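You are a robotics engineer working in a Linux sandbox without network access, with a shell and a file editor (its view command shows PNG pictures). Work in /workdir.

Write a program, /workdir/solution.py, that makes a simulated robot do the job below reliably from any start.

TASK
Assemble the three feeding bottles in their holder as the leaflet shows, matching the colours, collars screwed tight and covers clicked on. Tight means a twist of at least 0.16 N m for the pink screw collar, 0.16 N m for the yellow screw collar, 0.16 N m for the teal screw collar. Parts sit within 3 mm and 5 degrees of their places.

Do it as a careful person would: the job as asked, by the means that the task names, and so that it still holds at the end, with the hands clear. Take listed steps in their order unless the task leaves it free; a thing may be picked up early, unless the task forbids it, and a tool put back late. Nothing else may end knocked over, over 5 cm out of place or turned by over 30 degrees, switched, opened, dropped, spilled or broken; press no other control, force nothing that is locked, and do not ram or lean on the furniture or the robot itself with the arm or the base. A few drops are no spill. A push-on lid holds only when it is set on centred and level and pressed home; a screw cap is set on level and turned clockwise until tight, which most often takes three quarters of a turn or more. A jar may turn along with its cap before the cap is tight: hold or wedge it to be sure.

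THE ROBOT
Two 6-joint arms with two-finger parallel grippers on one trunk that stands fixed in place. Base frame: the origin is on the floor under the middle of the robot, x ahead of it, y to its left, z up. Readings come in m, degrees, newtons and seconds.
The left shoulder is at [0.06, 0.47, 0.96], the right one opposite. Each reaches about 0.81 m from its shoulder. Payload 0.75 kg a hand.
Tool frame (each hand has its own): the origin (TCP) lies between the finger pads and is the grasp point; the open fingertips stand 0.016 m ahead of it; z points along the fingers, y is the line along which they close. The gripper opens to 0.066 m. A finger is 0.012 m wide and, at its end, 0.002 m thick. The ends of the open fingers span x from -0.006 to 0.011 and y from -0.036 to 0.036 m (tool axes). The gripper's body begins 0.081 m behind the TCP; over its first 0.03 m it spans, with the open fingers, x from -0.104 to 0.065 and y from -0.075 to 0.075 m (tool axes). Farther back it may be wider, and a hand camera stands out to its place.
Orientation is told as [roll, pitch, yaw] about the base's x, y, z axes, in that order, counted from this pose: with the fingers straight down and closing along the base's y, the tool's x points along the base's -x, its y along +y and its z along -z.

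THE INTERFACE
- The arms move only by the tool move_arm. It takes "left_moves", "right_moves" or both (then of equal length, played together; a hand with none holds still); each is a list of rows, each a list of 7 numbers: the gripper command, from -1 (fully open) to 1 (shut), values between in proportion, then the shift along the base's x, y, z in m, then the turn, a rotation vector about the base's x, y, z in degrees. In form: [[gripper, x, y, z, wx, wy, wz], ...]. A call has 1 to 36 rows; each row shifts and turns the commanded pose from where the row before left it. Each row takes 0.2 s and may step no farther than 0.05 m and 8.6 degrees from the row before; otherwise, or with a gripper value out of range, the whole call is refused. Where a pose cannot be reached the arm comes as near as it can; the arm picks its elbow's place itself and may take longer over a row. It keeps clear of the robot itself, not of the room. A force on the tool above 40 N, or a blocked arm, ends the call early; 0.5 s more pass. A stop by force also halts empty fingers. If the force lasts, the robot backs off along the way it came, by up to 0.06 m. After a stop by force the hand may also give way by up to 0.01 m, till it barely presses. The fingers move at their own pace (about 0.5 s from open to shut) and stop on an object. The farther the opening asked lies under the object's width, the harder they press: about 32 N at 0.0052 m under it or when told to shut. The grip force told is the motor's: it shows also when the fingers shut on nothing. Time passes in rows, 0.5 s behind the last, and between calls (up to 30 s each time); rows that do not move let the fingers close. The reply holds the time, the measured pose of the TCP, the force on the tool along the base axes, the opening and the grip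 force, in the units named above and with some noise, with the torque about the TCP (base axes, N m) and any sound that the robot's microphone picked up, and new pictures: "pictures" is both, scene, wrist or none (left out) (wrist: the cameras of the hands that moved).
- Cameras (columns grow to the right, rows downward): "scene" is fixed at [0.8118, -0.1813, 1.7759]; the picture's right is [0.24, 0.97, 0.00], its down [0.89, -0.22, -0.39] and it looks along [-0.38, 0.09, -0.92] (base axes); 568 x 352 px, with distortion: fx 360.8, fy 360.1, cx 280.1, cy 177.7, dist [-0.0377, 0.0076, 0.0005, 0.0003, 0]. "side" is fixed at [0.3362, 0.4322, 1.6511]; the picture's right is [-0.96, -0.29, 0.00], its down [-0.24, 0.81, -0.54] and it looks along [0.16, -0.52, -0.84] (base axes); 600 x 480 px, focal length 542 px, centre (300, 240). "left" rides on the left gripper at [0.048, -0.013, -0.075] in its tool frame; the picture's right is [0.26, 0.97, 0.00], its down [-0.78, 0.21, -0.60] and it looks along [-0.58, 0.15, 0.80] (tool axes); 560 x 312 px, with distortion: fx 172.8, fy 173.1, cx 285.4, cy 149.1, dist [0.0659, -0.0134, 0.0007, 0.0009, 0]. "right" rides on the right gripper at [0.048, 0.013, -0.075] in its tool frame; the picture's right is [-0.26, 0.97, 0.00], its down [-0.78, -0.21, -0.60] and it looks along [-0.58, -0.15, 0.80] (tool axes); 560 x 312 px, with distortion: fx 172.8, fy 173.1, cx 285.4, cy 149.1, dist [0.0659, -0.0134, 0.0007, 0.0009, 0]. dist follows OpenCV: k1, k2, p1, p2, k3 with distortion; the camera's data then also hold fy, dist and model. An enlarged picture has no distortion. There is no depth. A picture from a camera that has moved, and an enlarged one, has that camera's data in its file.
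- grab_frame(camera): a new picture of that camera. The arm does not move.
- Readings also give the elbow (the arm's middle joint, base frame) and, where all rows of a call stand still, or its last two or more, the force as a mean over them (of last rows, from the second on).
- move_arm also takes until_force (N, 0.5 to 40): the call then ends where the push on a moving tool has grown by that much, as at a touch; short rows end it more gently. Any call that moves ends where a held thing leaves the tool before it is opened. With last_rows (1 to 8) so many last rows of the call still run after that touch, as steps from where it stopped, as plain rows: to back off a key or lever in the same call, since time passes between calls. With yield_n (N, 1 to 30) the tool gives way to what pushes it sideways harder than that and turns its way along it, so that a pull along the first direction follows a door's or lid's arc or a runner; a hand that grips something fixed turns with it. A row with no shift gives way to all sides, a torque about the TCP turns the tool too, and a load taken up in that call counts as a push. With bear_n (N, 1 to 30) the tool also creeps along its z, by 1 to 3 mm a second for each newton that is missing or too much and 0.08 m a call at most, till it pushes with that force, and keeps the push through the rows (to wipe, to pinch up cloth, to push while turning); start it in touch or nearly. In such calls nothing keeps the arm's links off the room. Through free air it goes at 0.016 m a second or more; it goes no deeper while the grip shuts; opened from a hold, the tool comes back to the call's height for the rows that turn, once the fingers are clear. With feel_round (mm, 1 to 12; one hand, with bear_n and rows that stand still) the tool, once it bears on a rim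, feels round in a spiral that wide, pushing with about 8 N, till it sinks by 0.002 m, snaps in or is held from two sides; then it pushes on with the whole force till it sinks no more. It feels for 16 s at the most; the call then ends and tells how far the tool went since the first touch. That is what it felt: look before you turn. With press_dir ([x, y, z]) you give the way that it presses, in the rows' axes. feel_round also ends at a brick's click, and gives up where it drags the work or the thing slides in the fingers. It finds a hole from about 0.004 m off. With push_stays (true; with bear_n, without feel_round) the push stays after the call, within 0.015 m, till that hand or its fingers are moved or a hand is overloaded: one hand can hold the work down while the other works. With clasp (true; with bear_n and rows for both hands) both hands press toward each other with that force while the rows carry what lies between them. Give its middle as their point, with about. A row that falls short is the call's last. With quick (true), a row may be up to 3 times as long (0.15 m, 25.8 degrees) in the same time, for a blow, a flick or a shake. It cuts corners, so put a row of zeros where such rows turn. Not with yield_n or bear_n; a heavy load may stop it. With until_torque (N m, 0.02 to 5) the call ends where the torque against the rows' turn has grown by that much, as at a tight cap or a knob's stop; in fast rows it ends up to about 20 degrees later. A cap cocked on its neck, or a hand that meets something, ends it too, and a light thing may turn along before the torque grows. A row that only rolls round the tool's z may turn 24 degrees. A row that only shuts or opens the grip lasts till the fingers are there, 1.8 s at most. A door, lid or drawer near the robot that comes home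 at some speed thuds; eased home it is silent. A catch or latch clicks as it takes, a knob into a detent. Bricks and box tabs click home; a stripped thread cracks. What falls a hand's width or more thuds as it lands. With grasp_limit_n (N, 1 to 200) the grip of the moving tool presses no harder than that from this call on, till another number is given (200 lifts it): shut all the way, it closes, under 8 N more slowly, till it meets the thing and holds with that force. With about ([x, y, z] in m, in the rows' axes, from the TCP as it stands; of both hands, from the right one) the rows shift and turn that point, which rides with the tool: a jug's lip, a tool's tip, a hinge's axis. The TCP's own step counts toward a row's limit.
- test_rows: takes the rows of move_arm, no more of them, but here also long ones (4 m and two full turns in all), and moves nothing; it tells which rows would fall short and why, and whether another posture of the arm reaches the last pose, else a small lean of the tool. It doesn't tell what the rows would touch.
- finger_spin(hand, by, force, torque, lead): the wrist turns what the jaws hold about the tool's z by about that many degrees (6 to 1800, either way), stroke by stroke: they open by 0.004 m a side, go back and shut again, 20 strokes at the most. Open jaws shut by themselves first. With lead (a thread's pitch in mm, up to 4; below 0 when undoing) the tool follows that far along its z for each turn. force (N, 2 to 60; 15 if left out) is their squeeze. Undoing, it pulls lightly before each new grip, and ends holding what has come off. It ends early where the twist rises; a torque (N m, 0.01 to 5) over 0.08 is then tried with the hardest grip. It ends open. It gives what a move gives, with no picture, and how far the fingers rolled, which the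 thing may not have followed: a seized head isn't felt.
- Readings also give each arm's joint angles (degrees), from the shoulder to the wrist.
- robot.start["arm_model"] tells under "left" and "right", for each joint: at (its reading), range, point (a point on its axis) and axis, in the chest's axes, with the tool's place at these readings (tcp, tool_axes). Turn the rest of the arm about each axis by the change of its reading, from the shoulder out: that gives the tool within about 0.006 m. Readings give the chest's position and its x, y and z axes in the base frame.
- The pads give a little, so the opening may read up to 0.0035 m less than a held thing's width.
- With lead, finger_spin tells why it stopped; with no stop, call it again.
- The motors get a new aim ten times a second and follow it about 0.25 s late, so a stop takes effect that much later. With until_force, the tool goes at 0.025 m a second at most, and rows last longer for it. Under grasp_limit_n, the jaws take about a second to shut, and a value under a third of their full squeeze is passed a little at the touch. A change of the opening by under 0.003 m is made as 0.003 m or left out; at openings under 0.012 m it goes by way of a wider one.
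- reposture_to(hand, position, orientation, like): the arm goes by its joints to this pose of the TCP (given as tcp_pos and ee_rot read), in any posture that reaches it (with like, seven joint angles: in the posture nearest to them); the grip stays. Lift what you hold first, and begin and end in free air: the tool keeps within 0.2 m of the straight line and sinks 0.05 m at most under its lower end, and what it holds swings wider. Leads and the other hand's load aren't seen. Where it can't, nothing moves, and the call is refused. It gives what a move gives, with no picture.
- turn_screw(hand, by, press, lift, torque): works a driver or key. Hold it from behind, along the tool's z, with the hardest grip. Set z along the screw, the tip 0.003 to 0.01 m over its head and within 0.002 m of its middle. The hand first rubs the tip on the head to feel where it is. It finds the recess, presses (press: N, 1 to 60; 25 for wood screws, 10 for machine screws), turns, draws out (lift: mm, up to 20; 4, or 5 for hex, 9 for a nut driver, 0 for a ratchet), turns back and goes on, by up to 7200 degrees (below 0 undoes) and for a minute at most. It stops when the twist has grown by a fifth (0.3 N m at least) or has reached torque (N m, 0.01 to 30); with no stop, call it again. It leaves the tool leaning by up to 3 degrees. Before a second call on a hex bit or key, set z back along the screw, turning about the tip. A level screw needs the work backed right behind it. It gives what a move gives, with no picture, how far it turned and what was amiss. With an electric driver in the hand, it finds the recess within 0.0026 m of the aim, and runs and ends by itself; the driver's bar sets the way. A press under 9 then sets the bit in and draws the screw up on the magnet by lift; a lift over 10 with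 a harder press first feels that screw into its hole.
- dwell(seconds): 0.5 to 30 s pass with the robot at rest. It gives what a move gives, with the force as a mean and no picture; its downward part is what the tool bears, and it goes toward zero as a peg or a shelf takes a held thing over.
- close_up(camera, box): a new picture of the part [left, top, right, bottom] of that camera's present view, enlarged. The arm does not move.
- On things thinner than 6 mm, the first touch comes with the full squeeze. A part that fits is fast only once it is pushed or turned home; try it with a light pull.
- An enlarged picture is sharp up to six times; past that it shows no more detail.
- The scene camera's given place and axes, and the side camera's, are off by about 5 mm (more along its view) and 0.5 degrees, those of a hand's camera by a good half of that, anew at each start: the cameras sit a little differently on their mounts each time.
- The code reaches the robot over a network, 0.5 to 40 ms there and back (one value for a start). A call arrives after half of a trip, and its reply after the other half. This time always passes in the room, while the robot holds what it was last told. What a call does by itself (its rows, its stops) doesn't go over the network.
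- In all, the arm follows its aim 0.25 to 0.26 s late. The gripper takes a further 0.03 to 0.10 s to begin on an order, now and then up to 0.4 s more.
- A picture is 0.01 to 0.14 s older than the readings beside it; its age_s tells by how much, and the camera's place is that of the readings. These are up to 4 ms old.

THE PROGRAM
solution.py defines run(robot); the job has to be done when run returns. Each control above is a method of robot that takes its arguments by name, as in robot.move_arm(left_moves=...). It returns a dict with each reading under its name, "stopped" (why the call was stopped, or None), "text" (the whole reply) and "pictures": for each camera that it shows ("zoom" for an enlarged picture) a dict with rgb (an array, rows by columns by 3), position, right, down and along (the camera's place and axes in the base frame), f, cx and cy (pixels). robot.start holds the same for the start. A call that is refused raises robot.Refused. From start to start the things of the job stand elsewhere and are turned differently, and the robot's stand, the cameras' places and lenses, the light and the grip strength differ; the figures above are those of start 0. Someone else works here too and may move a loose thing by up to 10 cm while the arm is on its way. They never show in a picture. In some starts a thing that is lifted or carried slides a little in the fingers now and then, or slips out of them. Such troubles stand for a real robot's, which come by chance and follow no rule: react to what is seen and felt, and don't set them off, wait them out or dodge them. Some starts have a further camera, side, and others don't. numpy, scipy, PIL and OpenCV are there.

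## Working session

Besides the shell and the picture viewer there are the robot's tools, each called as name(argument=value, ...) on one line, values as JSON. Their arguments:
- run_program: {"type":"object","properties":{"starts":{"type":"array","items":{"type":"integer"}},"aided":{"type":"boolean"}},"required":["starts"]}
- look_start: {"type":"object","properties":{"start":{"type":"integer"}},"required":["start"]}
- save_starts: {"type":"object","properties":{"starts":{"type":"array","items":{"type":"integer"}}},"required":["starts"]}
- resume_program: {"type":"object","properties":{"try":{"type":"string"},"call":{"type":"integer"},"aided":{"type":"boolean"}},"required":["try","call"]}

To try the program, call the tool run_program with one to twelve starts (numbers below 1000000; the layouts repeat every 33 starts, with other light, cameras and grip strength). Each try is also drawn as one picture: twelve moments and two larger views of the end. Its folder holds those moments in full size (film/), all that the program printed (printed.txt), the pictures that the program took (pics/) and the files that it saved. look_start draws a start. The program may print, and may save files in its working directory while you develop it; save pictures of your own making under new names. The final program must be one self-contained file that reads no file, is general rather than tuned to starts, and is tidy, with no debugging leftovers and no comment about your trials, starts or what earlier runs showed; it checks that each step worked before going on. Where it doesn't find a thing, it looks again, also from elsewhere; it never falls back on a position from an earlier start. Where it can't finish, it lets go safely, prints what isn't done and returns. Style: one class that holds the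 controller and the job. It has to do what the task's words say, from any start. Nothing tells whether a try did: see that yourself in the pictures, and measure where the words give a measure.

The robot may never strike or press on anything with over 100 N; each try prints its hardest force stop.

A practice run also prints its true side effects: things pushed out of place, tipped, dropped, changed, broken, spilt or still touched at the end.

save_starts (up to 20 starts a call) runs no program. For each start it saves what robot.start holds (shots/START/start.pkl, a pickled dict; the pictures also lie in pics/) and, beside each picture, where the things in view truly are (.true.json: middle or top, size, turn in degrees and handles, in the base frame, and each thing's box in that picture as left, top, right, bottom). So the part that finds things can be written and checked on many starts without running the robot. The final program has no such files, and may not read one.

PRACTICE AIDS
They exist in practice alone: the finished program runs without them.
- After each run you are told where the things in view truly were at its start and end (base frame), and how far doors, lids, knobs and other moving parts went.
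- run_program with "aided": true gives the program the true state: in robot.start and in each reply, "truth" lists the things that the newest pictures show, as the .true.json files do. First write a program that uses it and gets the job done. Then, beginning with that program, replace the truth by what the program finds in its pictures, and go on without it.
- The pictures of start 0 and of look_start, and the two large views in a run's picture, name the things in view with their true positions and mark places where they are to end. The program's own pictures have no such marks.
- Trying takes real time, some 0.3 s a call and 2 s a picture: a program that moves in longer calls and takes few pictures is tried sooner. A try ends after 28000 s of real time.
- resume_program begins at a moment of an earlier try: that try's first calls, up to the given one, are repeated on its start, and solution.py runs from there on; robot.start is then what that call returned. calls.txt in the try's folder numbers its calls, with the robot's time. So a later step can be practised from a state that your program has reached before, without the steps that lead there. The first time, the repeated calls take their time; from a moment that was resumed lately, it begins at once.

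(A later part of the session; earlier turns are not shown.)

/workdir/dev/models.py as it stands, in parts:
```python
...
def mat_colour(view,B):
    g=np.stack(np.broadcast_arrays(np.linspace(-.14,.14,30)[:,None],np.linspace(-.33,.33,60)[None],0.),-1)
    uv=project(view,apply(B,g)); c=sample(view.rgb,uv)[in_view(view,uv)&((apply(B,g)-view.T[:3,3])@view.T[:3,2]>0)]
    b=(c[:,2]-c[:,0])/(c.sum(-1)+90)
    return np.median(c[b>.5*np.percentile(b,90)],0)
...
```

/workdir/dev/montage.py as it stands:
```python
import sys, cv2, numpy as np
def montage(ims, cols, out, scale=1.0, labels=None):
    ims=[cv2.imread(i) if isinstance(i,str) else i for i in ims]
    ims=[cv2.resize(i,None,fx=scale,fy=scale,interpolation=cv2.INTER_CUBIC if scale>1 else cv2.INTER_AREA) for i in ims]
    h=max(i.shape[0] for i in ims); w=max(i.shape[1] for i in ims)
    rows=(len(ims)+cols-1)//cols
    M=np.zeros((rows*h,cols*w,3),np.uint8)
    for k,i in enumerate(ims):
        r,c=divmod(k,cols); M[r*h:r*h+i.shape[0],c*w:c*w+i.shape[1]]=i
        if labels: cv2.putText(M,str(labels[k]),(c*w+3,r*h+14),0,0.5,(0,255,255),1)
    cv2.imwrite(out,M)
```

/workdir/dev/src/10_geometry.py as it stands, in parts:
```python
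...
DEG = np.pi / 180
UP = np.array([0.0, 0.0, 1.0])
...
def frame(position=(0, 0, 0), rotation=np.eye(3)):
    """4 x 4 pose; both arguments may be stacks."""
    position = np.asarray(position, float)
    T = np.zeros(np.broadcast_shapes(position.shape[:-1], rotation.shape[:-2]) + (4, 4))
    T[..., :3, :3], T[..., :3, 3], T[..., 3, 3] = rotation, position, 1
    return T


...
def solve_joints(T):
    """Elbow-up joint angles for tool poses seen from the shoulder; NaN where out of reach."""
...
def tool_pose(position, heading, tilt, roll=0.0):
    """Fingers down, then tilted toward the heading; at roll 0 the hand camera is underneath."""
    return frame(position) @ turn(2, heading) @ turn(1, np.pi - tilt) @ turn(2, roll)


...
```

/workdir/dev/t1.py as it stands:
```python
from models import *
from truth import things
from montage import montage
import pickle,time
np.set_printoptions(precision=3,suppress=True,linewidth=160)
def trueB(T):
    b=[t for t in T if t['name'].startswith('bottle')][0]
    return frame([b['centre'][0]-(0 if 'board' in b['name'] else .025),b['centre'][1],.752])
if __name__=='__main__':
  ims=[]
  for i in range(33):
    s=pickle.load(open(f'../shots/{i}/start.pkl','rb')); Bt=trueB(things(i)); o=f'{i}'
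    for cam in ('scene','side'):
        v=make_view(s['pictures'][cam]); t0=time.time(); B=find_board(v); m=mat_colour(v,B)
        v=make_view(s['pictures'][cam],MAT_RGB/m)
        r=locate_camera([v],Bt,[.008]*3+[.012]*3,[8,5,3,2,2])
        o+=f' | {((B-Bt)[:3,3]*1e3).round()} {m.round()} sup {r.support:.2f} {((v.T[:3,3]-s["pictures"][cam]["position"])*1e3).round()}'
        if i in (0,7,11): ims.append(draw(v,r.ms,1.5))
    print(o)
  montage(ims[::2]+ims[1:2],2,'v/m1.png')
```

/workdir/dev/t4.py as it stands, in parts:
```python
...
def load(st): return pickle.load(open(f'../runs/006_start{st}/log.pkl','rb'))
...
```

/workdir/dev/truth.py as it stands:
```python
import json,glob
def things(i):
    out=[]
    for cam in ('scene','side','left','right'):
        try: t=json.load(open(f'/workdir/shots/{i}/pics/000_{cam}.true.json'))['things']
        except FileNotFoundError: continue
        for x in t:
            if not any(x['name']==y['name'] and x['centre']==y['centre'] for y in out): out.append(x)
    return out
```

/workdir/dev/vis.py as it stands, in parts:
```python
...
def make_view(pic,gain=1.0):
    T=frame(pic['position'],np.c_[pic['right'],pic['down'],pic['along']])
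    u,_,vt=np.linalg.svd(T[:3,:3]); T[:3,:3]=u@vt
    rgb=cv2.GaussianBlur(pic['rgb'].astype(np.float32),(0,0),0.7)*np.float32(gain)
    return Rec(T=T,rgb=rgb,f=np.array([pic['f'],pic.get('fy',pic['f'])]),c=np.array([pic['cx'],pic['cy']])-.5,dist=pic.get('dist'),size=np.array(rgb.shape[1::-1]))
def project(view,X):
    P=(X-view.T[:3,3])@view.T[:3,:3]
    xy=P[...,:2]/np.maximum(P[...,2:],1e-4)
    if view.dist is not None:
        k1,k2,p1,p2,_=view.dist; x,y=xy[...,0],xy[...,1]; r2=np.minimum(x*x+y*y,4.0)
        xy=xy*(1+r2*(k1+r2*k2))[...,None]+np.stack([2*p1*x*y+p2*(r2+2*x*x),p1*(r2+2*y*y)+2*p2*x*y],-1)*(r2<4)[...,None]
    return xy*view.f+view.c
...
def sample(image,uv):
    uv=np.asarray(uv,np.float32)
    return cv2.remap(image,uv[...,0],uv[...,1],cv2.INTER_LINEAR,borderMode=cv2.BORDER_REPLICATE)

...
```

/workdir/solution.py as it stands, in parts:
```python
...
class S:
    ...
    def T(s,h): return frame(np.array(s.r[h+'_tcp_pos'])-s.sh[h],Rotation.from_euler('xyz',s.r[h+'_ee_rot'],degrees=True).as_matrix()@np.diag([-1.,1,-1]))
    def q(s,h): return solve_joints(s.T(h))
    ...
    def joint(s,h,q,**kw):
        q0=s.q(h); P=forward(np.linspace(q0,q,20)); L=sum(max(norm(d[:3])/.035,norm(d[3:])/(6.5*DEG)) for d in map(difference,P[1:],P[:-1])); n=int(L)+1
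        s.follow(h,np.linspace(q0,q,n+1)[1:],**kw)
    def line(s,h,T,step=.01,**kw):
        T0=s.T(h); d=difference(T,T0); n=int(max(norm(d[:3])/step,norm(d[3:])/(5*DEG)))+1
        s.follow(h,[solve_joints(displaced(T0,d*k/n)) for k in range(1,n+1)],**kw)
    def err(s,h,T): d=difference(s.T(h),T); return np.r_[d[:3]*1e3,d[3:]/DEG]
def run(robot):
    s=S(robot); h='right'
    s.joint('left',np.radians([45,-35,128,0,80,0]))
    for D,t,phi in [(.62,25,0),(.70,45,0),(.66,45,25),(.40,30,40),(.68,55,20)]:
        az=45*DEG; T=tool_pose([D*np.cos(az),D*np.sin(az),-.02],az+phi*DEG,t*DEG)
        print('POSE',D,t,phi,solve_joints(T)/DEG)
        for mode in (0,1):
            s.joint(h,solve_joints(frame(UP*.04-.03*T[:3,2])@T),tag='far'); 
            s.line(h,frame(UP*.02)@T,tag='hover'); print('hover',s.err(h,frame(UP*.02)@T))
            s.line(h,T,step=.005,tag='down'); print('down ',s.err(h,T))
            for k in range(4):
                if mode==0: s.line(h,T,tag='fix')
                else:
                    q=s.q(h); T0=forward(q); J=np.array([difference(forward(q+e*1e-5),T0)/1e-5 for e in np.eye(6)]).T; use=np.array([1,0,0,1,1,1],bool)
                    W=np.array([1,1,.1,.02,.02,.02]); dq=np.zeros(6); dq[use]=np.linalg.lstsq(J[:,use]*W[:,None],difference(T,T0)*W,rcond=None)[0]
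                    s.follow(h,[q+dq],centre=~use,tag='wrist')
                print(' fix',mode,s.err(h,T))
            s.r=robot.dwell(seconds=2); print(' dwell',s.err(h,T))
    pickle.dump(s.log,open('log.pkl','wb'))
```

run_program(starts=[49,52])

```text
start 49: the program ran to its end; ended at 102 s after 81 calls; force stops 0; side effects: none; picture: runs/007_start49/film.png
truly, at the start (base frame, m): pink feeding bottle middle [0.331, -0.045, 0.805], turned 28.0 degrees; blue vent tube middle [0.326, 0.182, 0.764], turned -131.0 degrees; silicone teat middle [0.543, -0.155, 0.773], turned -111.0 degrees; yellow feeding bottle middle [0.29, 0.254, 0.805], turned -173.0 degrees; blue vent tube middle [0.481, 0.246, 0.764], turned 176.0 degrees; silicone teat middle [0.299, -0.181, 0.773], turned 100.0 degrees; teal feeding bottle middle [0.423, 0.331, 0.805], turned 83.0 degrees; blue vent tube middle [0.425, 0.173, 0.764], turned 180.0 degrees; silicone teat middle [0.563, -0.342, 0.773], turned 24.0 degrees; pink screw collar middle [0.389, -0.244, 0.763], turned -159.0 degrees; pink teat cover middle [0.545, -0.24, 0.776], turned -90.0 degrees; yellow screw collar middle [0.46, -0.163, 0.763], turned -90.0 degrees; yellow teat cover middle [0.29, -0.304, 0.776], turned 74.0 degrees; teal screw collar middle [0.335, 0.068, 0.763], turned 67.0 degrees; teal teat cover middle [0.448, -0.333, 0.776], turned -176.0 degrees; bottle work board middle [0.435, 0.005, 0.767], turned -90.0 degrees
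truly, at the end (base frame, m): pink feeding bottle middle [0.331, -0.045, 0.805], turned 28.0 degrees; blue vent tube middle [0.326, 0.182, 0.764], turned -131.0 degrees; silicone teat middle [0.543, -0.155, 0.773], turned -111.0 degrees; yellow feeding bottle middle [0.29, 0.254, 0.805], turned -173.0 degrees; blue vent tube middle [0.481, 0.246, 0.764], turned 176.0 degrees; silicone teat middle [0.299, -0.181, 0.773], turned 100.0 degrees; teal feeding bottle middle [0.423, 0.331, 0.805], turned 83.0 degrees; blue vent tube middle [0.425, 0.173, 0.764], turned 180.0 degrees; silicone teat middle [0.563, -0.342, 0.773], turned 24.0 degrees; pink screw collar middle [0.389, -0.244, 0.763], turned -159.0 degrees; pink teat cover middle [0.545, -0.24, 0.776], turned -90.0 degrees; yellow screw collar middle [0.46, -0.163, 0.763], turned -90.0 degrees; yellow teat cover middle [0.29, -0.304, 0.776], turned 74.0 degrees; teal screw collar middle [0.335, 0.068, 0.763], turned 67.0 degrees; teal teat cover middle [0.448, -0.333, 0.776], turned -176.0 degrees; bottle holder middle [0.46, 0.005, 0.768], turned -90.0 degrees
0 [ 0.03  0.93  0.2   0.2   0.2  -0.02]
 fix 0 [ 0.63  1.23 -0.    0.16 -0.26  0.03]
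 dwell [ 0.43  1.23  0.4   0.06 -0.36  0.19]
hover [-2.37 -1.37 -1.6   0.04  0.46 -0.15]
down  [ 0.63 -1.27  0.6  -0.32 -0.47  0.43]
 fix 1 [-0.17 -0.87  0.9   0.07 -0.07 -0.2 ]
 fix 1 [ 0.33  2.33  6.2   0.98 -0.29  0.1 ]
 fix 1 [-0.57 -0.87  3.4  -0.46 -0.04  0.15]
 fix 1 [ 0.23 -0.57  4.2  -0.1  -0.1  -0.14]
 dwell [ 0.63 -0.27  5.2   0.04 -0.24 -0.14]
POSE 0.66 45 25 [ 38.59  41.08  61.49  33.4   42.02 -49.46]
hover [-3.49 -1.39 -0.2   0.41  0.53  0.04]
down  [ 0.31 -0.29  0.1  -0.02 -0.07  0.03]
 fix 0 [ 0.51 -0.39 -1.9  -0.19  0.07  0.  ]
 fix 0 [ 0.41 -0.39 -2.9  -0.28  0.1   0.1 ]
 fix 0 [ 0.11 -0.19 -2.   -0.31  0.04  0.13]
 fix 0 [-0.19  0.81  1.6   0.19 -0.07  0.1 ]
 dwell [-0.29  1.01  3.    0.26 -0.17  0.13]
hover [ 0.51 -0.39  4.2   0.33 -0.27 -0.14]
down  [-0.99  0.31  0.7   0.12 -0.27 -0.11]
 fix 1 [-0.79 -0.39  0.3  -0.24 -0.37  0.08]
 fix 1 [ 1.31  0.41  2.5   0.49 -0.7  -0.6 ]
 fix 1 [ 0.21 -0.49  0.5   0.04 -0.47 -0.33]
 fix 1 [-1.59  1.01  0.3   0.42 -0.01 -0.26]
 dwell [-1.79  1.11  0.4   0.42 -0.01 -0.26]
POSE 0.4 30 40 [ 33.76   1.38 117.57  32.75  46.12 -71.2 ]
hover [-2.74 -2.24 -1.6   0.12  0.25  0.15]
down  [-0.04  0.86 -0.6   0.11  0.16  0.2 ]
 fix 0 [ 0.26 -0.14 -0.7  -0.21 -0.07 -0.25]
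 fix 0 [-0.24  0.66  0.9   0.2  -0.02 -0.2 ]
 fix 0 [ 0.06 -0.04  1.2  -0.13 -0.34  0.4 ]
 fix 0 [ 0.16 -0.14 -1.1  -0.08  0.27 -0.15]
 dwell [-0.24 -0.54 -1.9  -0.16  0.45 -0.15]
hover [-1.24 -1.24 -0.6   0.02  0.17 -0.2 ]
down  [ 0.36  0.46 -0.    0.02  0.26 -0.15]
 fix 1 [ 0.06  0.16 -1.   -0.21 -0.07  0.35]
 fix 1 [ 0.06  0.76 -0.1   0.24  0.41 -0.05]
 fix 1 [-0.04 -0.34 -0.8  -0.08  0.27  0.25]
 fix 1 [-0.04  0.36 -0.9  -0.31 -0.15  0.4 ]
 dwell [-0.14  0.36 -0.9  -0.32 -0.23  0.45]
POSE 0.68 55 20 [ 38.92  41.32  66.33  48.07  28.95 -59.93]
hover [-0.33  0.47 -1.1   0.34  0.03 -0.55]
down  [-0.93  0.27 -1.1  -0.02 -0.05  0.02]
 fix 0 [-0.23 -0.83 -0.6  -0.34 -0.03  0.25]
 fix 0 [ 0.07  0.97 -0.4   0.07 -0.09  0.12]
 fix 0 [-0.23 -0.33 -1.3  -0.08  0.29  0.13]
 fix 0 [ 0.47 -1.13 -1.5  -0.37 -0.08  0.07]
 dwell [ 0.57 -1.23 -0.1  -0.33 -0.23  0.21]
hover [-2.03  0.47 -1.4   0.34  0.47 -0.28]
down  [ 0.17 -0.83  0.8   0.05  0.1  -0.04]
 fix 1 [ 0.77 -2.03 -1.2  -0.34 -0.03  0.05]
 fix 1 [-0.83  0.27 -0.6  -0.23 -0.02 -0.06]
 fix 1 [ 0.07  0.67  0.6   0.04 -0.15 -0.26]
 fix 1 [ 0.07  1.07  2.2   0.45 -0.21 -0.1 ]
 dwell [ 0.17  0.87  2.4   0.48 -0.16 -0.12]

start 52: the program ran to its end; ended at 102 s after 81 calls; force stops 0; side effects: none; picture: runs/007_start52/film.png
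truly, at the start (base frame, m): pink feeding bottle middle [0.39, 0.295, 0.805], turned -90.0 degrees; blue vent tube middle [0.457, 0.278, 0.764], turned -28.0 degrees; silicone teat middle [0.336, 0.124, 0.773], turned -25.0 degrees; yellow feeding bottle middle [0.592, 0.313, 0.805], turned -107.0 degrees; blue vent tube middle [0.298, 0.316, 0.763], turned 132.0 degrees; silicone teat middle [0.319, -0.191, 0.773], turned -54.0 degrees; teal feeding bottle middle [0.391, 0.404, 0.805], turned 0.0 degrees; blue vent tube middle [0.473, 0.414, 0.758], turned -8.0 degrees; silicone teat middle [0.416, -0.224, 0.773], turned 105.0 degrees; pink screw collar middle [0.47, -0.311, 0.759], turned -166.0 degrees; pink teat cover middle [0.545, -0.19, 0.776], turned -90.0 degrees; yellow screw collar middle [0.46, -0.113, 0.763], turned -90.0 degrees; yellow teat cover middle [0.544, -0.117, 0.776], turned 91.0 degrees; teal screw collar middle [0.301, -0.092, 0.763], turned 149.0 degrees; teal teat cover middle [0.331, 0.023, 0.776], turned -79.0 degrees; bottle holder middle [0.46, 0.055, 0.768], turned -90.0 degrees
truly, at the end (base frame, m): pink feeding bottle middle [0.39, 0.295, 0.805], turned -90.0 degrees; blue vent tube middle [0.457, 0.278, 0.764], turned -28.0 degrees; silicone teat middle [0.336, 0.124, 0.773], turned -25.0 degrees; yellow feeding bottle middle [0.592, 0.313, 0.805], turned -107.0 degrees; blue vent tube middle [0.298, 0.316, 0.763], turned 132.0 degrees; silicone teat middle [0.319, -0.191, 0.773], turned -54.0 degrees; teal feeding bottle middle [0.391, 0.404, 0.805], turned 0.0 degrees; blue vent tube middle [0.473, 0.414, 0.758], turned -8.0 degrees; silicone teat middle [0.416, -0.224, 0.773], turned 105.0 degrees; pink screw collar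 middle [0.47, -0.311, 0.759], turned -166.0 degrees; pink teat cover middle [0.545, -0.19, 0.776], turned -90.0 degrees; yellow screw collar middle [0.46, -0.113, 0.763], turned -90.0 degrees; yellow teat cover middle [0.544, -0.117, 0.776], turned 91.0 degrees; teal screw collar middle [0.301, -0.092, 0.763], turned 149.0 degrees; teal teat cover middle [0.331, 0.023, 0.776], turned -79.0 degrees; bottle holder middle [0.46, 0.055, 0.768], turned -90.0 degrees
0 [-0.47  1.23 -0.7   0.3   0.3   0.02]
 fix 0 [ 0.83 -1.57  0.2   0.14 -0.14 -0.1 ]
 dwell [ 1.53 -2.47  0.7  -0.01 -0.29 -0.31]
hover [-1.07 -3.37  0.2   0.17  0.03  0.24]
down  [ 0.43 -1.97 -0.8  -0.65  0.05 -0.32]
 fix 1 [-0.37  1.83  4.5   0.41 -0.01  0.18]
 fix 1 [ 0.93  0.73  4.8   0.04 -0.24 -0.04]
 fix 1 [-0.17 -0.07  3.4  -0.21  0.21  0.  ]
 fix 1 [-0.07 -0.17  3.4   0.14  0.56 -0.01]
 dwell [ 0.03 -0.37  2.9   0.09  0.51  0.02]
POSE 0.66 45 25 [ 38.59  41.08  61.49  33.4   42.02 -49.46]
hover [-2.39 -1.89 -1.1  -0.02  0.53  0.09]
down  [-1.89 -0.59 -1.6  -0.14  0.2   0.24]
 fix 0 [ 0.31 -0.39 -1.3  -0.28 -0.2  -0.08]
 fix 0 [ 1.01  0.81  2.7   0.28 -0.1  -0.1 ]
 fix 0 [-0.19 -0.59 -2.3  -0.07  0.1  -0.03]
 fix 0 [ 0.01  0.81  0.3  -0.19 -0.23 -0.08]
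 dwell [ 0.41  1.41  2.5  -0.14 -0.4  -0.12]
hover [ 0.91  0.81  5.1   0.56 -0.8  -0.07]
down  [-1.99 -1.09 -2.5  -0.02  0.23 -0.19]
 fix 1 [ 0.41 -0.69  0.4   0.42 -0.3  -0.04]
 fix 1 [ 0.81 -0.09  1.4   0.37 -0.73 -0.17]
 fix 1 [ 0.31  0.41  1.3   0.33 -0.57 -0.23]
 fix 1 [-0.89 -0.09  1.3  -0.17 -0.17 -0.41]
 dwell [-0.99  0.41  1.5   0.05 -0.17 -0.24]
POSE 0.4 30 40 [ 33.76   1.38 117.57  32.75  46.12 -71.2 ]
hover [-3.64 -0.04 -3.4  -0.26  0.46  0.25]
down  [-1.54  0.26  0.2  -0.08  0.27  0.05]
 fix 0 [ 0.86 -0.04 -1.   -0.02 -0.17 -0.3 ]
 fix 0 [ 0.26 -0.34 -0.9   0.09 -0.09  0.25]
 fix 0 [-0.44  0.46  1.1  -0.11 -0.16  0.3 ]
 fix 0 [-0.34 -1.14 -0.3   0.11  0.08 -0.35]
 dwell [-0.34 -1.64 -0.6   0.22  0.24 -0.55]
hover [-0.94 -0.64 -1.3  -0.48  0.3   0.15]
down  [ 0.16  0.46 -0.4  -0.07  0.35 -0.1 ]
 fix 1 [ 0.06  0.26 -1.   -0.1   0.01  0.3 ]
 fix 1 [ 0.16  0.16 -0.9  -0.08  0.27 -0.05]
 fix 1 [-0.04  0.66 -0.5   0.12  0.25  0.05]
 fix 1 [ 0.56 -0.24 -0.7  -0.01 -0.09  0.45]
 dwell [ 0.56 -0.74 -0.8  -0.01 -0.09  0.45]
POSE 0.68 55 20 [ 38.92  41.32  66.33  48.07  28.95 -59.93]
hover [ 0.67 -0.33 -0.7   0.39  0.13  0.01]
down  [-0.13  0.27  0.2  -0.04  0.15  0.26]
 fix 0 [ 0.27  0.87 -0.1  -0.07  0.09 -0.22]
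 fix 0 [ 0.77 -0.03 -0.1  -0.16 -0.11 -0.15]
 fix 0 [-0.83 -0.43 -0.3   0.   -0.    0.  ]
 fix 0 [-0.63 -0.23  0.6  -0.1  -0.21  0.17]
 dwell [-0.23 -0.33  1.2  -0.   -0.25  0.27]
hover [-2.43 -1.43 -2.6   0.11  0.46  0.05]
down  [-2.03 -0.53 -0.4   0.05  0.1   0.26]
 fix 1 [ 1.47 -2.03 -0.   -0.08 -0.66 -0.5 ]
 fix 1 [-0.13  0.97  1.6   0.51 -0.55 -0.41]
 fix 1 [-0.43 -0.53  0.1  -0.05 -0.35 -0.39]
 fix 1 [-0.03  0.17  1.2   0.43 -0.26 -0.58]
 dwell [ 0.57  0.17  2.1   0.49 -0.36 -0.56]
```

```bash
cd /workdir/dev; cat > t6.py <<'E'
import pickle,sys
exec(open('/workdir/dev/src/10_geometry.py').read())
np.set_printoptions(precision=2,suppress=True,linewidth=200)
import matplotlib; matplotlib.use('Agg')
E
python t6.py 2>&1 | tail -1; cat > t6.py <<'E'
import pickle,sys
exec(open('/workdir/dev/src/10_geometry.py').read())
np.set_printoptions(precision=2,suppress=True,linewidth=200)
for st in (49,52):
    L=pickle.load(open(f'../runs/007_start{st}/log.pkl','rb'))[1:]
    for j in range(6):
        A=np.array([[l[4][j]-l[2][j],l[5][j]-l[3][j],l[6][j]-l[4][j]] for l in L])/DEG; tag=np.array([l[1] for l in L])
        o=f'{st} J{j+1}'
        for name,m in (('big',np.isin(tag,['hover','down'])),('fix',tag=='fix')):
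            c=np.linalg.lstsq(A[m,:2],A[m,2],rcond=None)[0]; o+=f' | {name} err={c[0]:.2f}*step+{c[1]:.2f}*dlag  sd {A[m,2].std():.2f} -> {(A[m,2]-A[m,:2]@c).std():.2f}'
        print(o)
L=pickle.load(open(f'../runs/007_start49/log.pkl','rb'))[1:]
for l in L[14:42]: print(l[1].ljust(6),'step',((l[4]-l[2])/DEG)[:5],'dlag',((l[5]-l[3])/DEG)[:5],'got',((l[6]-l[2])/DEG)[:5])
E
python t6.py
```

```text
ModuleNotFoundError: No module named 'matplotlib'
49 J1 | big err=-0.01*step+-0.15*dlag  sd 0.10 -> 0.09 | fix err=0.07*step+-0.18*dlag  sd 0.06 -> 0.06
49 J2 | big err=-0.05*step+-0.08*dlag  sd 0.26 -> 0.20 | fix err=-0.07*step+-0.10*dlag  sd 0.13 -> 0.12
49 J3 | big err=-0.06*step+0.12*dlag  sd 0.48 -> 0.46 | fix err=-0.62*step+0.11*dlag  sd 0.11 -> 0.12
49 J4 | big err=0.10*step+0.18*dlag  sd 0.38 -> 0.36 | fix err=0.57*step+0.07*dlag  sd 0.27 -> 0.17
49 J5 | big err=0.05*step+-0.13*dlag  sd 0.36 -> 0.39 | fix err=-0.36*step+0.29*dlag  sd 0.18 -> 0.18
49 J6 | big err=0.08*step+-0.75*dlag  sd 0.32 -> 0.30 | fix err=0.13*step+0.22*dlag  sd 0.15 -> 0.14
52 J1 | big err=0.04*step+0.00*dlag  sd 0.11 -> 0.10 | fix err=0.58*step+-0.10*dlag  sd 0.09 -> 0.08
52 J2 | big err=0.03*step+-0.23*dlag  sd 0.33 -> 0.27 | fix err=-0.02*step+-0.12*dlag  sd 0.19 -> 0.16
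52 J3 | big err=-0.03*step+-0.07*dlag  sd 0.55 -> 0.51 | fix err=-0.39*step+0.19*dlag  sd 0.42 -> 0.41
52 J4 | big err=0.12*step+0.50*dlag  sd 0.52 -> 0.45 | fix err=-0.24*step+0.45*dlag  sd 0.32 -> 0.29
52 J5 | big err=-0.01*step+0.42*dlag  sd 0.46 -> 0.46 | fix err=-0.28*step+0.21*dlag  sd 0.29 -> 0.28
52 J6 | big err=0.04*step+1.45*dlag  sd 0.43 -> 0.39 | fix err=-0.07*step+0.11*dlag  sd 0.32 -> 0.32
far    step [ -0.07   0.12  -4.13  -0.01 -15.69] dlag [-0.24  1.22 -0.45 -0.13 -0.44] got [ -0.02   1.01  -4.9    0.52 -15.21]
hover  step [-0.06  6.13 -4.18 -0.54 -2.54] dlag [ 0.    0.02  0.   -0.37  0.  ] got [-0.01  5.53 -2.69 -1.04 -3.63]
down   step [-0.05  1.21  1.21  0.51 -2.22] dlag [0.  0.  0.9 0.5 0. ] got [ 0.    0.88  1.58  0.23 -2.46]
fix    step [-0.05  0.33 -0.37  0.27  0.24] dlag [ 0.    0.   -0.9   0.    0.44] got [-0.14  0.47 -0.56  0.73  0.59]
fix    step [ 0.09 -0.14  0.19 -0.45 -0.35] dlag [ 0.24 -1.39  0.9  -0.5  -0.44] got [-0.03  0.03 -0.16 -0.89  0.03]
fix    step [ 0.11 -0.17  0.36  0.43 -0.38] dlag [ 0.   -1.09  0.    0.5   0.  ] got [ 0.11  0.02 -0.04  0.74 -0.18]
fix    step [ 0.   -0.19  0.4  -0.31 -0.21] dlag [ 0.   0.   0.  -0.5  0. ] got [ 0.06  0.01  0.17 -0.42 -0.48]
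far    step [-0.06 -7.76  2.45  0.1   5.61] dlag [-0.24  0.02  0.    0.5   0.44] got [-0.04 -7.56  1.88  0.1   5.58]
hover  step [-0.02  6.81 -4.38  0.   -2.03] dlag [ 0.    2.46 -0.9   0.   -0.44] got [-0.    6.23 -3.14  0.21 -2.39]
down   step [-0.02  1.19  1.46 -0.21 -2.94] dlag [ 0.   0.   0.9 -0.5  0. ] got [-0.12  0.96  1.82 -0.23 -3.18]
wrist  step [ 0.11  0.    0.    0.03 -0.18] dlag [ 0.24 -1.24 -0.45  0.27  0.  ] got [ 0.11 -0.09  0.11 -0.2  -0.01]
wrist  step [-0.    0.    0.    0.24 -0.29] dlag [-0.01  0.    0.    0.23  0.  ] got [-0.    0.07 -0.77  0.92 -0.1 ]
wrist  step [ 0.01  0.    0.   -0.72  0.79] dlag [ 0.01  0.    0.   -0.5   0.44] got [ 0.03  0.01 -0.05 -0.96  1.24]
wrist  step [-0.03  0.    0.    0.28 -0.39] dlag [-0.24  0.    0.    0.5  -0.44] got [-0.02  0.01 -0.03 -0.07 -0.28]
far    step [ -7.64 -12.65  12.    31.07  10.08] dlag [ 0.   -1.19  0.45  0.    0.44] got [ -7.76 -11.87  11.1   31.55  10.44]
hover  step [ 1.34  5.   -1.4   0.41 -3.97] dlag [ 0.24  2.39 -0.9   0.   -0.44] got [ 1.28  4.26  0.08  1.52 -4.35]
down   step [ 0.06  1.69  0.69  0.66 -2.25] dlag [ 0.  -0.   0.9  0.   0. ] got [ 0.03  1.69  0.67  0.65 -2.24]
fix    step [ 0.04  0.    0.01  0.01 -0.01] dlag [0. 0. 0. 0. 0.] got [-0.    0.22 -0.1  -0.13  0.06]
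fix    step [ 0.04 -0.21  0.11  0.14 -0.07] dlag [ 0.   -2.12  0.    0.    0.  ] got [-0.    0.1  -0.04 -0.01  0.07]
fix    step [ 0.04 -0.32  0.15  0.15 -0.14] dlag [ 0.   -0.29  0.    0.    0.  ] got [ 0.05 -0.09 -0.02 -0.12  0.04]
fix    step [-0.01 -0.23  0.17  0.27 -0.17] dlag [-0.05  0.    0.    0.    0.  ] got [ 0.03 -0.27  0.03  0.43 -0.12]
far    step [-1.27 -6.58  0.29 -2.82  6.17] dlag [-0.19  0.02  0.   -0.5   0.44] got [-1.3  -6.29  0.04 -2.74  6.18]
hover  step [ 1.25  5.5  -2.05  0.8  -3.63] dlag [ 0.24  2.39 -0.9   0.5  -0.44] got [ 1.19  5.11 -1.97  0.9  -3.76]
down   step [ 0.06  1.34  2.09  1.68 -2.5 ] dlag [ 0.  -0.   0.9  0.   0. ] got [ 0.2   0.99  2.68  1.74 -3.08]
wrist  step [-0.04  0.    0.   -0.04 -0.18] dlag [-0.24 -1.21 -0.45 -0.44  0.  ] got [-0.03  0.06 -0.17 -0.41  0.29]
wrist  step [-0.03  0.    0.    0.26 -0.27] dlag [0.   0.   0.   0.44 0.  ] got [-0.01 -0.12  0.18  0.45 -0.96]
wrist  step [ 0.02  0.    0.   -0.23  0.45] dlag [ 0.24  0.    0.   -0.5   0.44] got [-0.01  0.05  0.05 -0.26  0.43]
wrist  step [ 0.01  0.    0.    0.25 -0.02] dlag [ 0.    0.    0.    0.5  -0.18] got [0.08 0.02 0.1  0.69 0.07]
```

```bash
cd /workdir; python - <<'E'
s=open('solution.py').read()
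s=s[:s.index('def run')]+'''def run(robot):
    s=S(robot); h='right'
    s.joint('left',np.radians([45,-35,128,0,80,0]))
    D,t,phi=.66,45,15; az=45*DEG; T=tool_pose([D*np.cos(az),D*np.sin(az),-.0],az+phi*DEG,t*DEG)
    s.joint(h,solve_joints(frame(UP*.04-.03*T[:3,2])@T)); s.line(h,T); out=[]
    def go(tag,rows,**kw):
        s.r=robot.move_arm(right_moves=rows,**kw); out.append((tag,s.r['time_s'],s.err(h,T),s.q(h)/DEG,s.r['right_ft_force'],s.r['right_moment'],s.r['right_joint angles']))
    Z=[-1,0,0,0,0,0,0]
    for k in range(8): go('zero',[Z])
    for k in range(3): s.r=robot.dwell(seconds=3); out.append(('dwell',s.r['time_s'],s.err(h,T),s.q(h)/DEG,s.r['right_ft_force'],s.r['right_moment'],s.r['right_joint angles']))
    for tag,d,n in (('rad+',[.7,.7,0],14),('rad-',[-.7,-.7,0],14),('tan+',[-.35,.35,0],14),('tan-',[.35,-.35,0],14),('dn',[0,0,-1],14)):
        for k in range(n): go(tag,[[-1,*[x*1e-3 for x in d],0,0,0]])
        for k in range(2): go('zero',[Z]*4)
    pickle.dump(out,open('log.pkl','wb'))
'''
open('solution.py','w').write(s)
E
```

```text
(no output)
```

run_program(starts=[49])

```text
start 49: the program ran to its end; ended at 89 s after 94 calls; force stops 0; side effects: none; picture: runs/008_start49/film.png
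truly, at the start (base frame, m): pink feeding bottle middle [0.331, -0.045, 0.805], turned 28.0 degrees; blue vent tube middle [0.326, 0.182, 0.764], turned -131.0 degrees; silicone teat middle [0.543, -0.155, 0.773], turned -111.0 degrees; yellow feeding bottle middle [0.29, 0.254, 0.805], turned -173.0 degrees; blue vent tube middle [0.481, 0.246, 0.764], turned 176.0 degrees; silicone teat middle [0.299, -0.181, 0.773], turned 100.0 degrees; teal feeding bottle middle [0.423, 0.331, 0.805], turned 83.0 degrees; blue vent tube middle [0.425, 0.173, 0.764], turned 180.0 degrees; silicone teat middle [0.563, -0.342, 0.773], turned 24.0 degrees; pink screw collar middle [0.389, -0.244, 0.763], turned -159.0 degrees; pink teat cover middle [0.545, -0.24, 0.776], turned -90.0 degrees; yellow screw collar middle [0.46, -0.163, 0.763], turned -90.0 degrees; yellow teat cover middle [0.29, -0.304, 0.776], turned 74.0 degrees; teal screw collar middle [0.335, 0.068, 0.763], turned 67.0 degrees; teal teat cover middle [0.448, -0.333, 0.776], turned -176.0 degrees; bottle work board middle [0.435, 0.005, 0.767], turned -90.0 degrees
truly, at the end (base frame, m): pink feeding bottle middle [0.331, -0.045, 0.805], turned 28.0 degrees; blue vent tube middle [0.326, 0.182, 0.764], turned -131.0 degrees; silicone teat middle [0.543, -0.155, 0.773], turned -111.0 degrees; yellow feeding bottle middle [0.29, 0.254, 0.805], turned -173.0 degrees; blue vent tube middle [0.481, 0.246, 0.764], turned 176.0 degrees; teal feeding bottle middle [0.423, 0.331, 0.805], turned 83.0 degrees; blue vent tube middle [0.425, 0.173, 0.764], turned 180.0 degrees; silicone teat middle [0.563, -0.342, 0.773], turned 24.0 degrees; pink screw collar middle [0.389, -0.244, 0.763], turned -159.0 degrees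; pink teat cover middle [0.545, -0.24, 0.776], turned -90.0 degrees; yellow screw collar middle [0.46, -0.163, 0.763], turned -90.0 degrees; yellow teat cover middle [0.29, -0.304, 0.776], turned 74.0 degrees; teal screw collar middle [0.335, 0.068, 0.763], turned 67.0 degrees; teal teat cover middle [0.448, -0.333, 0.776], turned -176.0 degrees; bottle holder middle [0.46, 0.005, 0.768], turned -90.0 degrees; bottle work board middle [0.435, 0.005, 0.767], turned -90.0 degrees
```

```bash
cd /workdir; python - <<'E'
import pickle,numpy as np,glob
o=pickle.load(open(sorted(glob.glob('runs/*_start49/log.pkl'))[-1],'rb'))
q0=o[0][3]
for t,ts,e,q,f,m,j in o:
    print(t.ljust(5),'rad %5.1f tan %5.1f z %5.1f |'%((e[0]+e[1])*.707,(e[1]-e[0])*.707,e[2]),' '.join('%5.2f'%x for x in q-q0),'|',' '.join('%4.1f'%x for x in f))
E
```

```text
zero  rad  -0.2 tan   0.9 z   4.0 |  0.00  0.00  0.00  0.00  0.00  0.00 | -2.1 -2.6  1.5
zero  rad  -0.1 tan   1.0 z   3.9 | -0.03  0.05 -0.06  0.16  0.08 -0.14 | -1.9 -1.9  1.2
zero  rad  -0.1 tan   1.0 z   3.7 | -0.03  0.06 -0.04  0.18  0.05 -0.16 | -1.9 -1.0  1.4
zero  rad  -0.1 tan   1.1 z   3.6 | -0.01  0.06 -0.03  0.17  0.03 -0.15 | -2.7 -1.4  0.8
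zero  rad  -0.1 tan   1.1 z   3.4 | -0.01  0.07 -0.00  0.19  0.00 -0.17 | -2.4 -1.9  1.5
zero  rad  -0.1 tan   1.1 z   3.3 |  0.01  0.05  0.04  0.08 -0.08 -0.00 | -2.7 -2.0  1.0
zero  rad  -0.1 tan   1.2 z   3.1 |  0.02  0.08  0.04  0.08 -0.10 -0.00 | -2.2 -2.6  0.6
zero  rad   0.0 tan   1.1 z   3.0 |  0.01  0.10  0.02  0.09 -0.10 -0.02 | -2.0 -2.0  0.3
dwell rad   0.2 tan   1.4 z   2.5 |  0.06  0.19 -0.10 -0.06 -0.01  0.13 | -2.1 -1.4  0.9
dwell rad   0.2 tan   1.7 z   1.8 |  0.05  0.25 -0.06  0.14 -0.04 -0.05 | -1.0 -1.1  0.8
dwell rad   0.2 tan   1.8 z   1.4 |  0.06  0.28 -0.04  0.16 -0.09 -0.07 | -4.3 -3.3  0.7
rad+  rad   0.2 tan   1.8 z   1.2 |  0.07  0.33 -0.14  0.03  0.04  0.05 | -7.5 -6.5 -1.4
rad+  rad   1.7 tan   1.7 z   0.7 |  0.04  0.72 -0.75  0.09  0.30  0.03 | -7.4 -7.0 -0.7
rad+  rad   3.1 tan   1.8 z   0.3 |  0.07  0.99 -1.10  0.00  0.24  0.21 | -8.2 -6.5 -1.0
rad+  rad   3.9 tan   1.8 z   1.0 |  0.06  1.22 -1.69 -0.17  0.70  0.35 | -8.8 -6.6 -0.5
rad+  rad   5.1 tan   1.7 z   0.6 |  0.09  1.50 -2.12 -0.37  0.79  0.64 | -8.1 -6.9 -1.6
rad+  rad   6.9 tan   1.5 z   0.8 |  0.05  1.94 -2.94 -0.43  1.19  0.68 | -7.5 -6.8 -1.7
rad+  rad   7.0 tan   1.5 z   0.3 |  0.05  1.99 -2.94 -0.40  1.15  0.65 | -8.1 -7.6 -1.2
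rad+  rad   8.0 tan   1.2 z   1.0 |  0.08  2.11 -3.24 -0.67  1.13  1.00 | -8.6 -7.6 -0.1
rad+  rad   8.9 tan   1.3 z   0.4 |  0.08  2.42 -3.74 -0.75  1.42  1.03 | -8.3 -7.4 -1.3
rad+  rad  10.3 tan   1.4 z   1.1 |  0.10  2.74 -4.44 -0.96  1.77  1.30 | -8.5 -6.4 -1.1
rad+  rad  11.5 tan   1.1 z   0.6 |  0.11  3.02 -4.85 -1.12  1.85  1.53 | -8.7 -7.4 -1.7
rad+  rad  11.7 tan   1.3 z   0.9 |  0.07  3.11 -5.07 -0.91  2.07  1.31 | -8.6 -6.8 -1.4
rad+  rad  12.6 tan   1.3 z  -0.3 |  0.10  3.41 -5.44 -1.16  2.17  1.60 | -9.2 -7.3 -0.7
rad+  rad  14.4 tan   1.2 z  -0.3 |  0.13  3.79 -6.07 -1.31  2.28  1.87 | -7.8 -7.7 -1.8
zero  rad  14.6 tan   1.4 z   0.0 |  0.15  3.83 -6.20 -1.38  2.35  1.96 | -6.9 -5.1 -1.1
zero  rad  14.7 tan   1.4 z   0.1 |  0.13  3.88 -6.31 -1.28  2.45  1.81 | -5.2 -5.1 -0.6
rad-  rad  14.7 tan   1.6 z   0.1 |  0.14  3.88 -6.31 -1.30  2.44  1.83 | -3.0 -3.0  0.3
rad-  rad  14.4 tan   1.6 z  -0.8 |  0.18  3.85 -6.13 -1.45  2.34  2.01 |  3.8  3.5  1.9
rad-  rad  13.8 tan   1.6 z  -2.2 |  0.15  3.84 -5.90 -1.26  2.28  1.79 |  4.3  3.3  2.6
rad-  rad  12.2 tan   1.8 z  -6.1 |  0.14  3.85 -5.34 -1.15  2.17  1.64 |  4.9  4.7  0.8
rad-  rad  12.2 tan   1.7 z  -6.7 |  0.14  3.90 -5.37 -1.22  2.24  1.69 |  5.7  5.3  1.6
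rad-  rad  11.0 tan   2.1 z  -9.8 |  0.15  3.86 -4.79 -1.01  1.95  1.41 |  6.7  5.1  1.1
rad-  rad   9.7 tan   2.1 z -12.7 |  0.15  3.79 -4.19 -0.88  1.65  1.25 |  7.4  6.3  1.0
rad-  rad   8.5 tan   2.0 z -15.8 |  0.15  3.79 -3.74 -0.87  1.50  1.21 |  7.9  6.0 -0.1
rad-  rad   6.8 tan   2.1 z -19.6 |  0.13  3.74 -3.05 -0.62  1.24  0.93 |  8.6  7.7  0.3
rad-  rad   6.7 tan   2.1 z -19.7 |  0.13  3.73 -3.01 -0.60  1.21  0.90 |  7.5  7.4 -1.1
rad-  rad   5.5 tan   2.3 z -22.1 |  0.15  3.67 -2.51 -0.53  0.99  0.83 |  9.2  8.2 -0.1
rad-  rad   3.9 tan   2.5 z -22.0 |  0.16  3.28 -1.82 -0.39  0.71  0.66 |  9.2  7.4  0.0
rad-  rad   2.9 tan   2.8 z -21.9 |  0.16  3.06 -1.44 -0.21  0.60  0.40 |  8.9  7.7 -0.3
rad-  rad   2.0 tan   2.5 z -22.1 |  0.09  2.89 -1.09  0.08  0.51  0.08 |  8.4  8.0 -0.5
zero  rad   1.9 tan   2.5 z -21.8 |  0.12  2.77 -0.89  0.05  0.29  0.10 |  7.9  6.6 -0.5
zero  rad   1.7 tan   2.5 z -21.6 |  0.14  2.71 -0.81 -0.06  0.23  0.28 |  7.9  5.8 -0.9
tan+  rad   1.6 tan   2.7 z -21.5 |  0.15  2.66 -0.76 -0.07  0.21  0.29 |  6.3  4.8 -0.8
tan+  rad   1.6 tan   2.7 z -21.4 |  0.13  2.68 -0.80  0.04  0.29  0.12 |  5.5  5.4 -2.0
tan+  rad   1.5 tan   2.6 z -21.1 |  0.15  2.63 -0.77 -0.08  0.26  0.31 |  2.1  1.0 -1.4
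tan+  rad   1.4 tan   2.6 z -20.8 |  0.15  2.58 -0.74 -0.09  0.28  0.32 |  5.8  3.7 -1.3
tan+  rad   1.4 tan   2.8 z -20.6 |  0.13  2.54 -0.67  0.13  0.21  0.05 |  6.1  5.1 -2.0
tan+  rad   1.4 tan   2.8 z -20.4 |  0.15  2.51 -0.65  0.00  0.17  0.24 |  5.0  2.4 -2.3
tan+  rad   1.6 tan   3.7 z -20.3 |  0.23  2.56 -0.76 -0.01  0.23  0.24 |  6.1  4.9 -0.8
tan+  rad   1.6 tan   3.8 z -20.2 |  0.24  2.55 -0.77 -0.03  0.24  0.28 |  5.9  5.0 -1.0
tan+  rad   1.3 tan   4.8 z -20.1 |  0.35  2.47 -0.63 -0.10  0.16  0.40 |  6.8  5.6 -0.2
tan+  rad   1.3 tan   4.9 z -19.9 |  0.36  2.46 -0.65 -0.13  0.18  0.44 |  6.6  4.4 -1.0
tan+  rad   1.3 tan   5.5 z -19.6 |  0.42  2.43 -0.66 -0.21  0.19  0.56 |  6.8  5.9 -0.3
tan+  rad   1.3 tan   5.7 z -19.5 |  0.48  2.40 -0.62 -0.40  0.11  0.74 |  6.3  6.3 -0.6
tan+  rad   1.1 tan   6.5 z -19.6 |  0.57  2.36 -0.53 -0.46  0.03  0.85 |  7.3  4.4 -0.3
tan+  rad   1.1 tan   7.2 z -19.5 |  0.64  2.34 -0.52 -0.54  0.01  0.97 |  8.0  5.6  0.0
zero  rad   1.3 tan   7.5 z -19.1 |  0.65  2.37 -0.65 -0.50  0.13  0.89 |  4.6  3.8 -0.7
zero  rad   1.3 tan   7.6 z -18.9 |  0.69  2.29 -0.49 -0.56 -0.09  0.95 |  5.3  3.3 -1.4
tan-  rad   1.3 tan   7.6 z -18.7 |  0.69  2.28 -0.51 -0.57 -0.06  0.97 |  2.3  1.1 -0.8
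tan-  rad   1.3 tan   7.6 z -18.5 |  0.69  2.27 -0.53 -0.59 -0.03  0.99 |  5.1  4.1 -1.3
tan-  rad   1.3 tan   7.6 z -18.4 |  0.69  2.26 -0.54 -0.60 -0.02  1.00 |  5.4  4.0 -0.3
tan-  rad   1.3 tan   7.6 z -18.0 |  0.69  2.24 -0.58 -0.63  0.04  1.04 |  1.6  1.9 -2.0
tan-  rad   1.4 tan   7.1 z -17.8 |  0.62  2.23 -0.55 -0.46 -0.04  0.85 |  2.3  2.1 -1.7
tan-  rad   1.4 tan   7.0 z -17.6 |  0.62  2.20 -0.54 -0.46 -0.02  0.85 |  3.4  4.3 -1.1
tan-  rad   1.5 tan   6.3 z -17.2 |  0.58  2.20 -0.61 -0.60  0.01  0.95 |  1.4  1.8 -1.7
tan-  rad   1.6 tan   6.2 z -17.0 |  0.57  2.20 -0.66 -0.62  0.06  0.97 |  0.0  1.0 -2.3
tan-  rad   1.2 tan   5.6 z -16.7 |  0.49  2.07 -0.44 -0.40 -0.08  0.71 |  0.8  1.5 -1.5
tan-  rad   1.2 tan   5.4 z -16.5 |  0.47  2.06 -0.46 -0.41 -0.05  0.71 |  0.9  1.4 -2.2
tan-  rad   1.8 tan   4.7 z -16.1 |  0.39  2.14 -0.63 -0.28 -0.02  0.58 |  1.0  1.1 -1.6
tan-  rad   1.7 tan   4.7 z -15.9 |  0.38  2.12 -0.63 -0.29  0.00  0.58 |  3.1  3.2 -1.3
tan-  rad   1.7 tan   4.7 z -15.8 |  0.38  2.11 -0.64 -0.29  0.02  0.59 |  2.8  3.0 -1.3
tan-  rad   1.5 tan   3.5 z -15.5 |  0.22  2.04 -0.52  0.08 -0.01  0.09 |  4.4  5.6 -0.2
zero  rad   1.5 tan   3.3 z -15.4 |  0.23  2.02 -0.50 -0.03 -0.05  0.25 |  4.0  3.7 -0.4
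zero  rad   1.4 tan   3.3 z -15.3 |  0.22  2.00 -0.49 -0.02 -0.04  0.24 |  3.8  3.3  0.0
dn    rad   1.4 tan   3.2 z -15.2 |  0.21  1.98 -0.47 -0.02 -0.04  0.23 |  3.8  5.0 -0.7
dn    rad   1.3 tan   3.3 z -15.1 |  0.19  1.97 -0.48  0.09  0.02  0.07 |  4.3  3.9 -0.3
dn    rad   1.4 tan   3.4 z -14.9 |  0.20  1.95 -0.43  0.19 -0.09 -0.01 |  4.5  4.3  0.7
dn    rad   1.6 tan   3.3 z -14.7 |  0.20  1.94 -0.41  0.25 -0.20 -0.14 |  5.7  4.8  0.7
dn    rad   1.7 tan   3.3 z -14.6 |  0.19  1.96 -0.45  0.24 -0.17 -0.13 |  4.6  4.3  1.6
dn    rad   1.8 tan   2.8 z -15.0 |  0.15  1.94 -0.30  0.35 -0.40 -0.21 |  5.9  5.4  0.9
dn    rad   2.0 tan   2.8 z -15.1 |  0.16  1.95 -0.24  0.42 -0.57 -0.35 |  5.9  5.4  1.0
dn    rad   1.9 tan   2.8 z -15.3 |  0.16  1.92 -0.16  0.45 -0.62 -0.39 |  6.3  5.4  1.2
dn    rad   1.9 tan   2.8 z -15.4 |  0.15  1.91 -0.06  0.61 -0.77 -0.54 |  4.9  4.4  0.7
dn    rad   2.1 tan   2.8 z -15.5 |  0.15  1.90  0.03  0.70 -0.94 -0.71 |  3.7  3.8  1.2
dn    rad   1.9 tan   2.7 z -16.9 |  0.17  1.91  0.28  0.74 -1.23 -0.71 |  4.8  4.0  0.5
dn    rad   1.8 tan   2.9 z -17.2 |  0.15  1.88  0.43  1.02 -1.38 -1.05 |  4.0  3.5  1.0
dn    rad   1.9 tan   2.8 z -17.4 |  0.15  1.91  0.42  1.04 -1.39 -1.08 |  4.1  3.9  1.2
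dn    rad   2.0 tan   2.7 z -17.7 |  0.13  1.92  0.52  1.17 -1.58 -1.29 |  4.8  3.7  1.8
zero  rad   1.9 tan   2.7 z -18.1 |  0.16  1.89  0.65  1.10 -1.73 -1.17 |  3.9  3.7  1.6
zero  rad   1.6 tan   2.8 z -18.4 |  0.14  1.90  0.63  1.16 -1.58 -1.23 |  3.2  2.6  1.3
```

```bash
cd /workdir/dev
cat > t7.py <<'E'
from t1 import *
ims=[]
for i in range(0,33,3):
    s=pickle.load(open(f'../shots/{i}/start.pkl','rb')); Bt=trueB(things(i))
    v=make_view(s['pictures']['scene']); m=mat_colour(v,Bt); v=make_view(s['pictures']['scene'],MAT_RGB/m)
    xs=np.arange(.12,1.0,.003); ys=np.arange(-.75,.75,.003)
    X=np.stack(np.broadcast_arrays(xs[:,None],ys[None,:],.745),-1); c=sample(v.rgb,project(v,X))
    ims.append(np.clip(c[:,:,::-1],0,255).astype(np.uint8).copy()); print(i,m)
montage(ims,3,'v/m1.png')
E
python t7.py
```

```text
0 [ 98.912 131.1   150.372]
3 [ 92.137 116.006 130.035]
6 [106.577 136.984 156.741]
9 [ 97.043 123.249 145.669]
12 [106.864 127.644 144.136]
15 [ 96.99  127.563 139.78 ]
18 [108.735 135.597 146.854]
21 [ 98.763 127.587 143.982]
24 [115.548 142.747 159.409]
27 [121.766 153.391 176.661]
30 [ 96.051 122.095 145.457]
```

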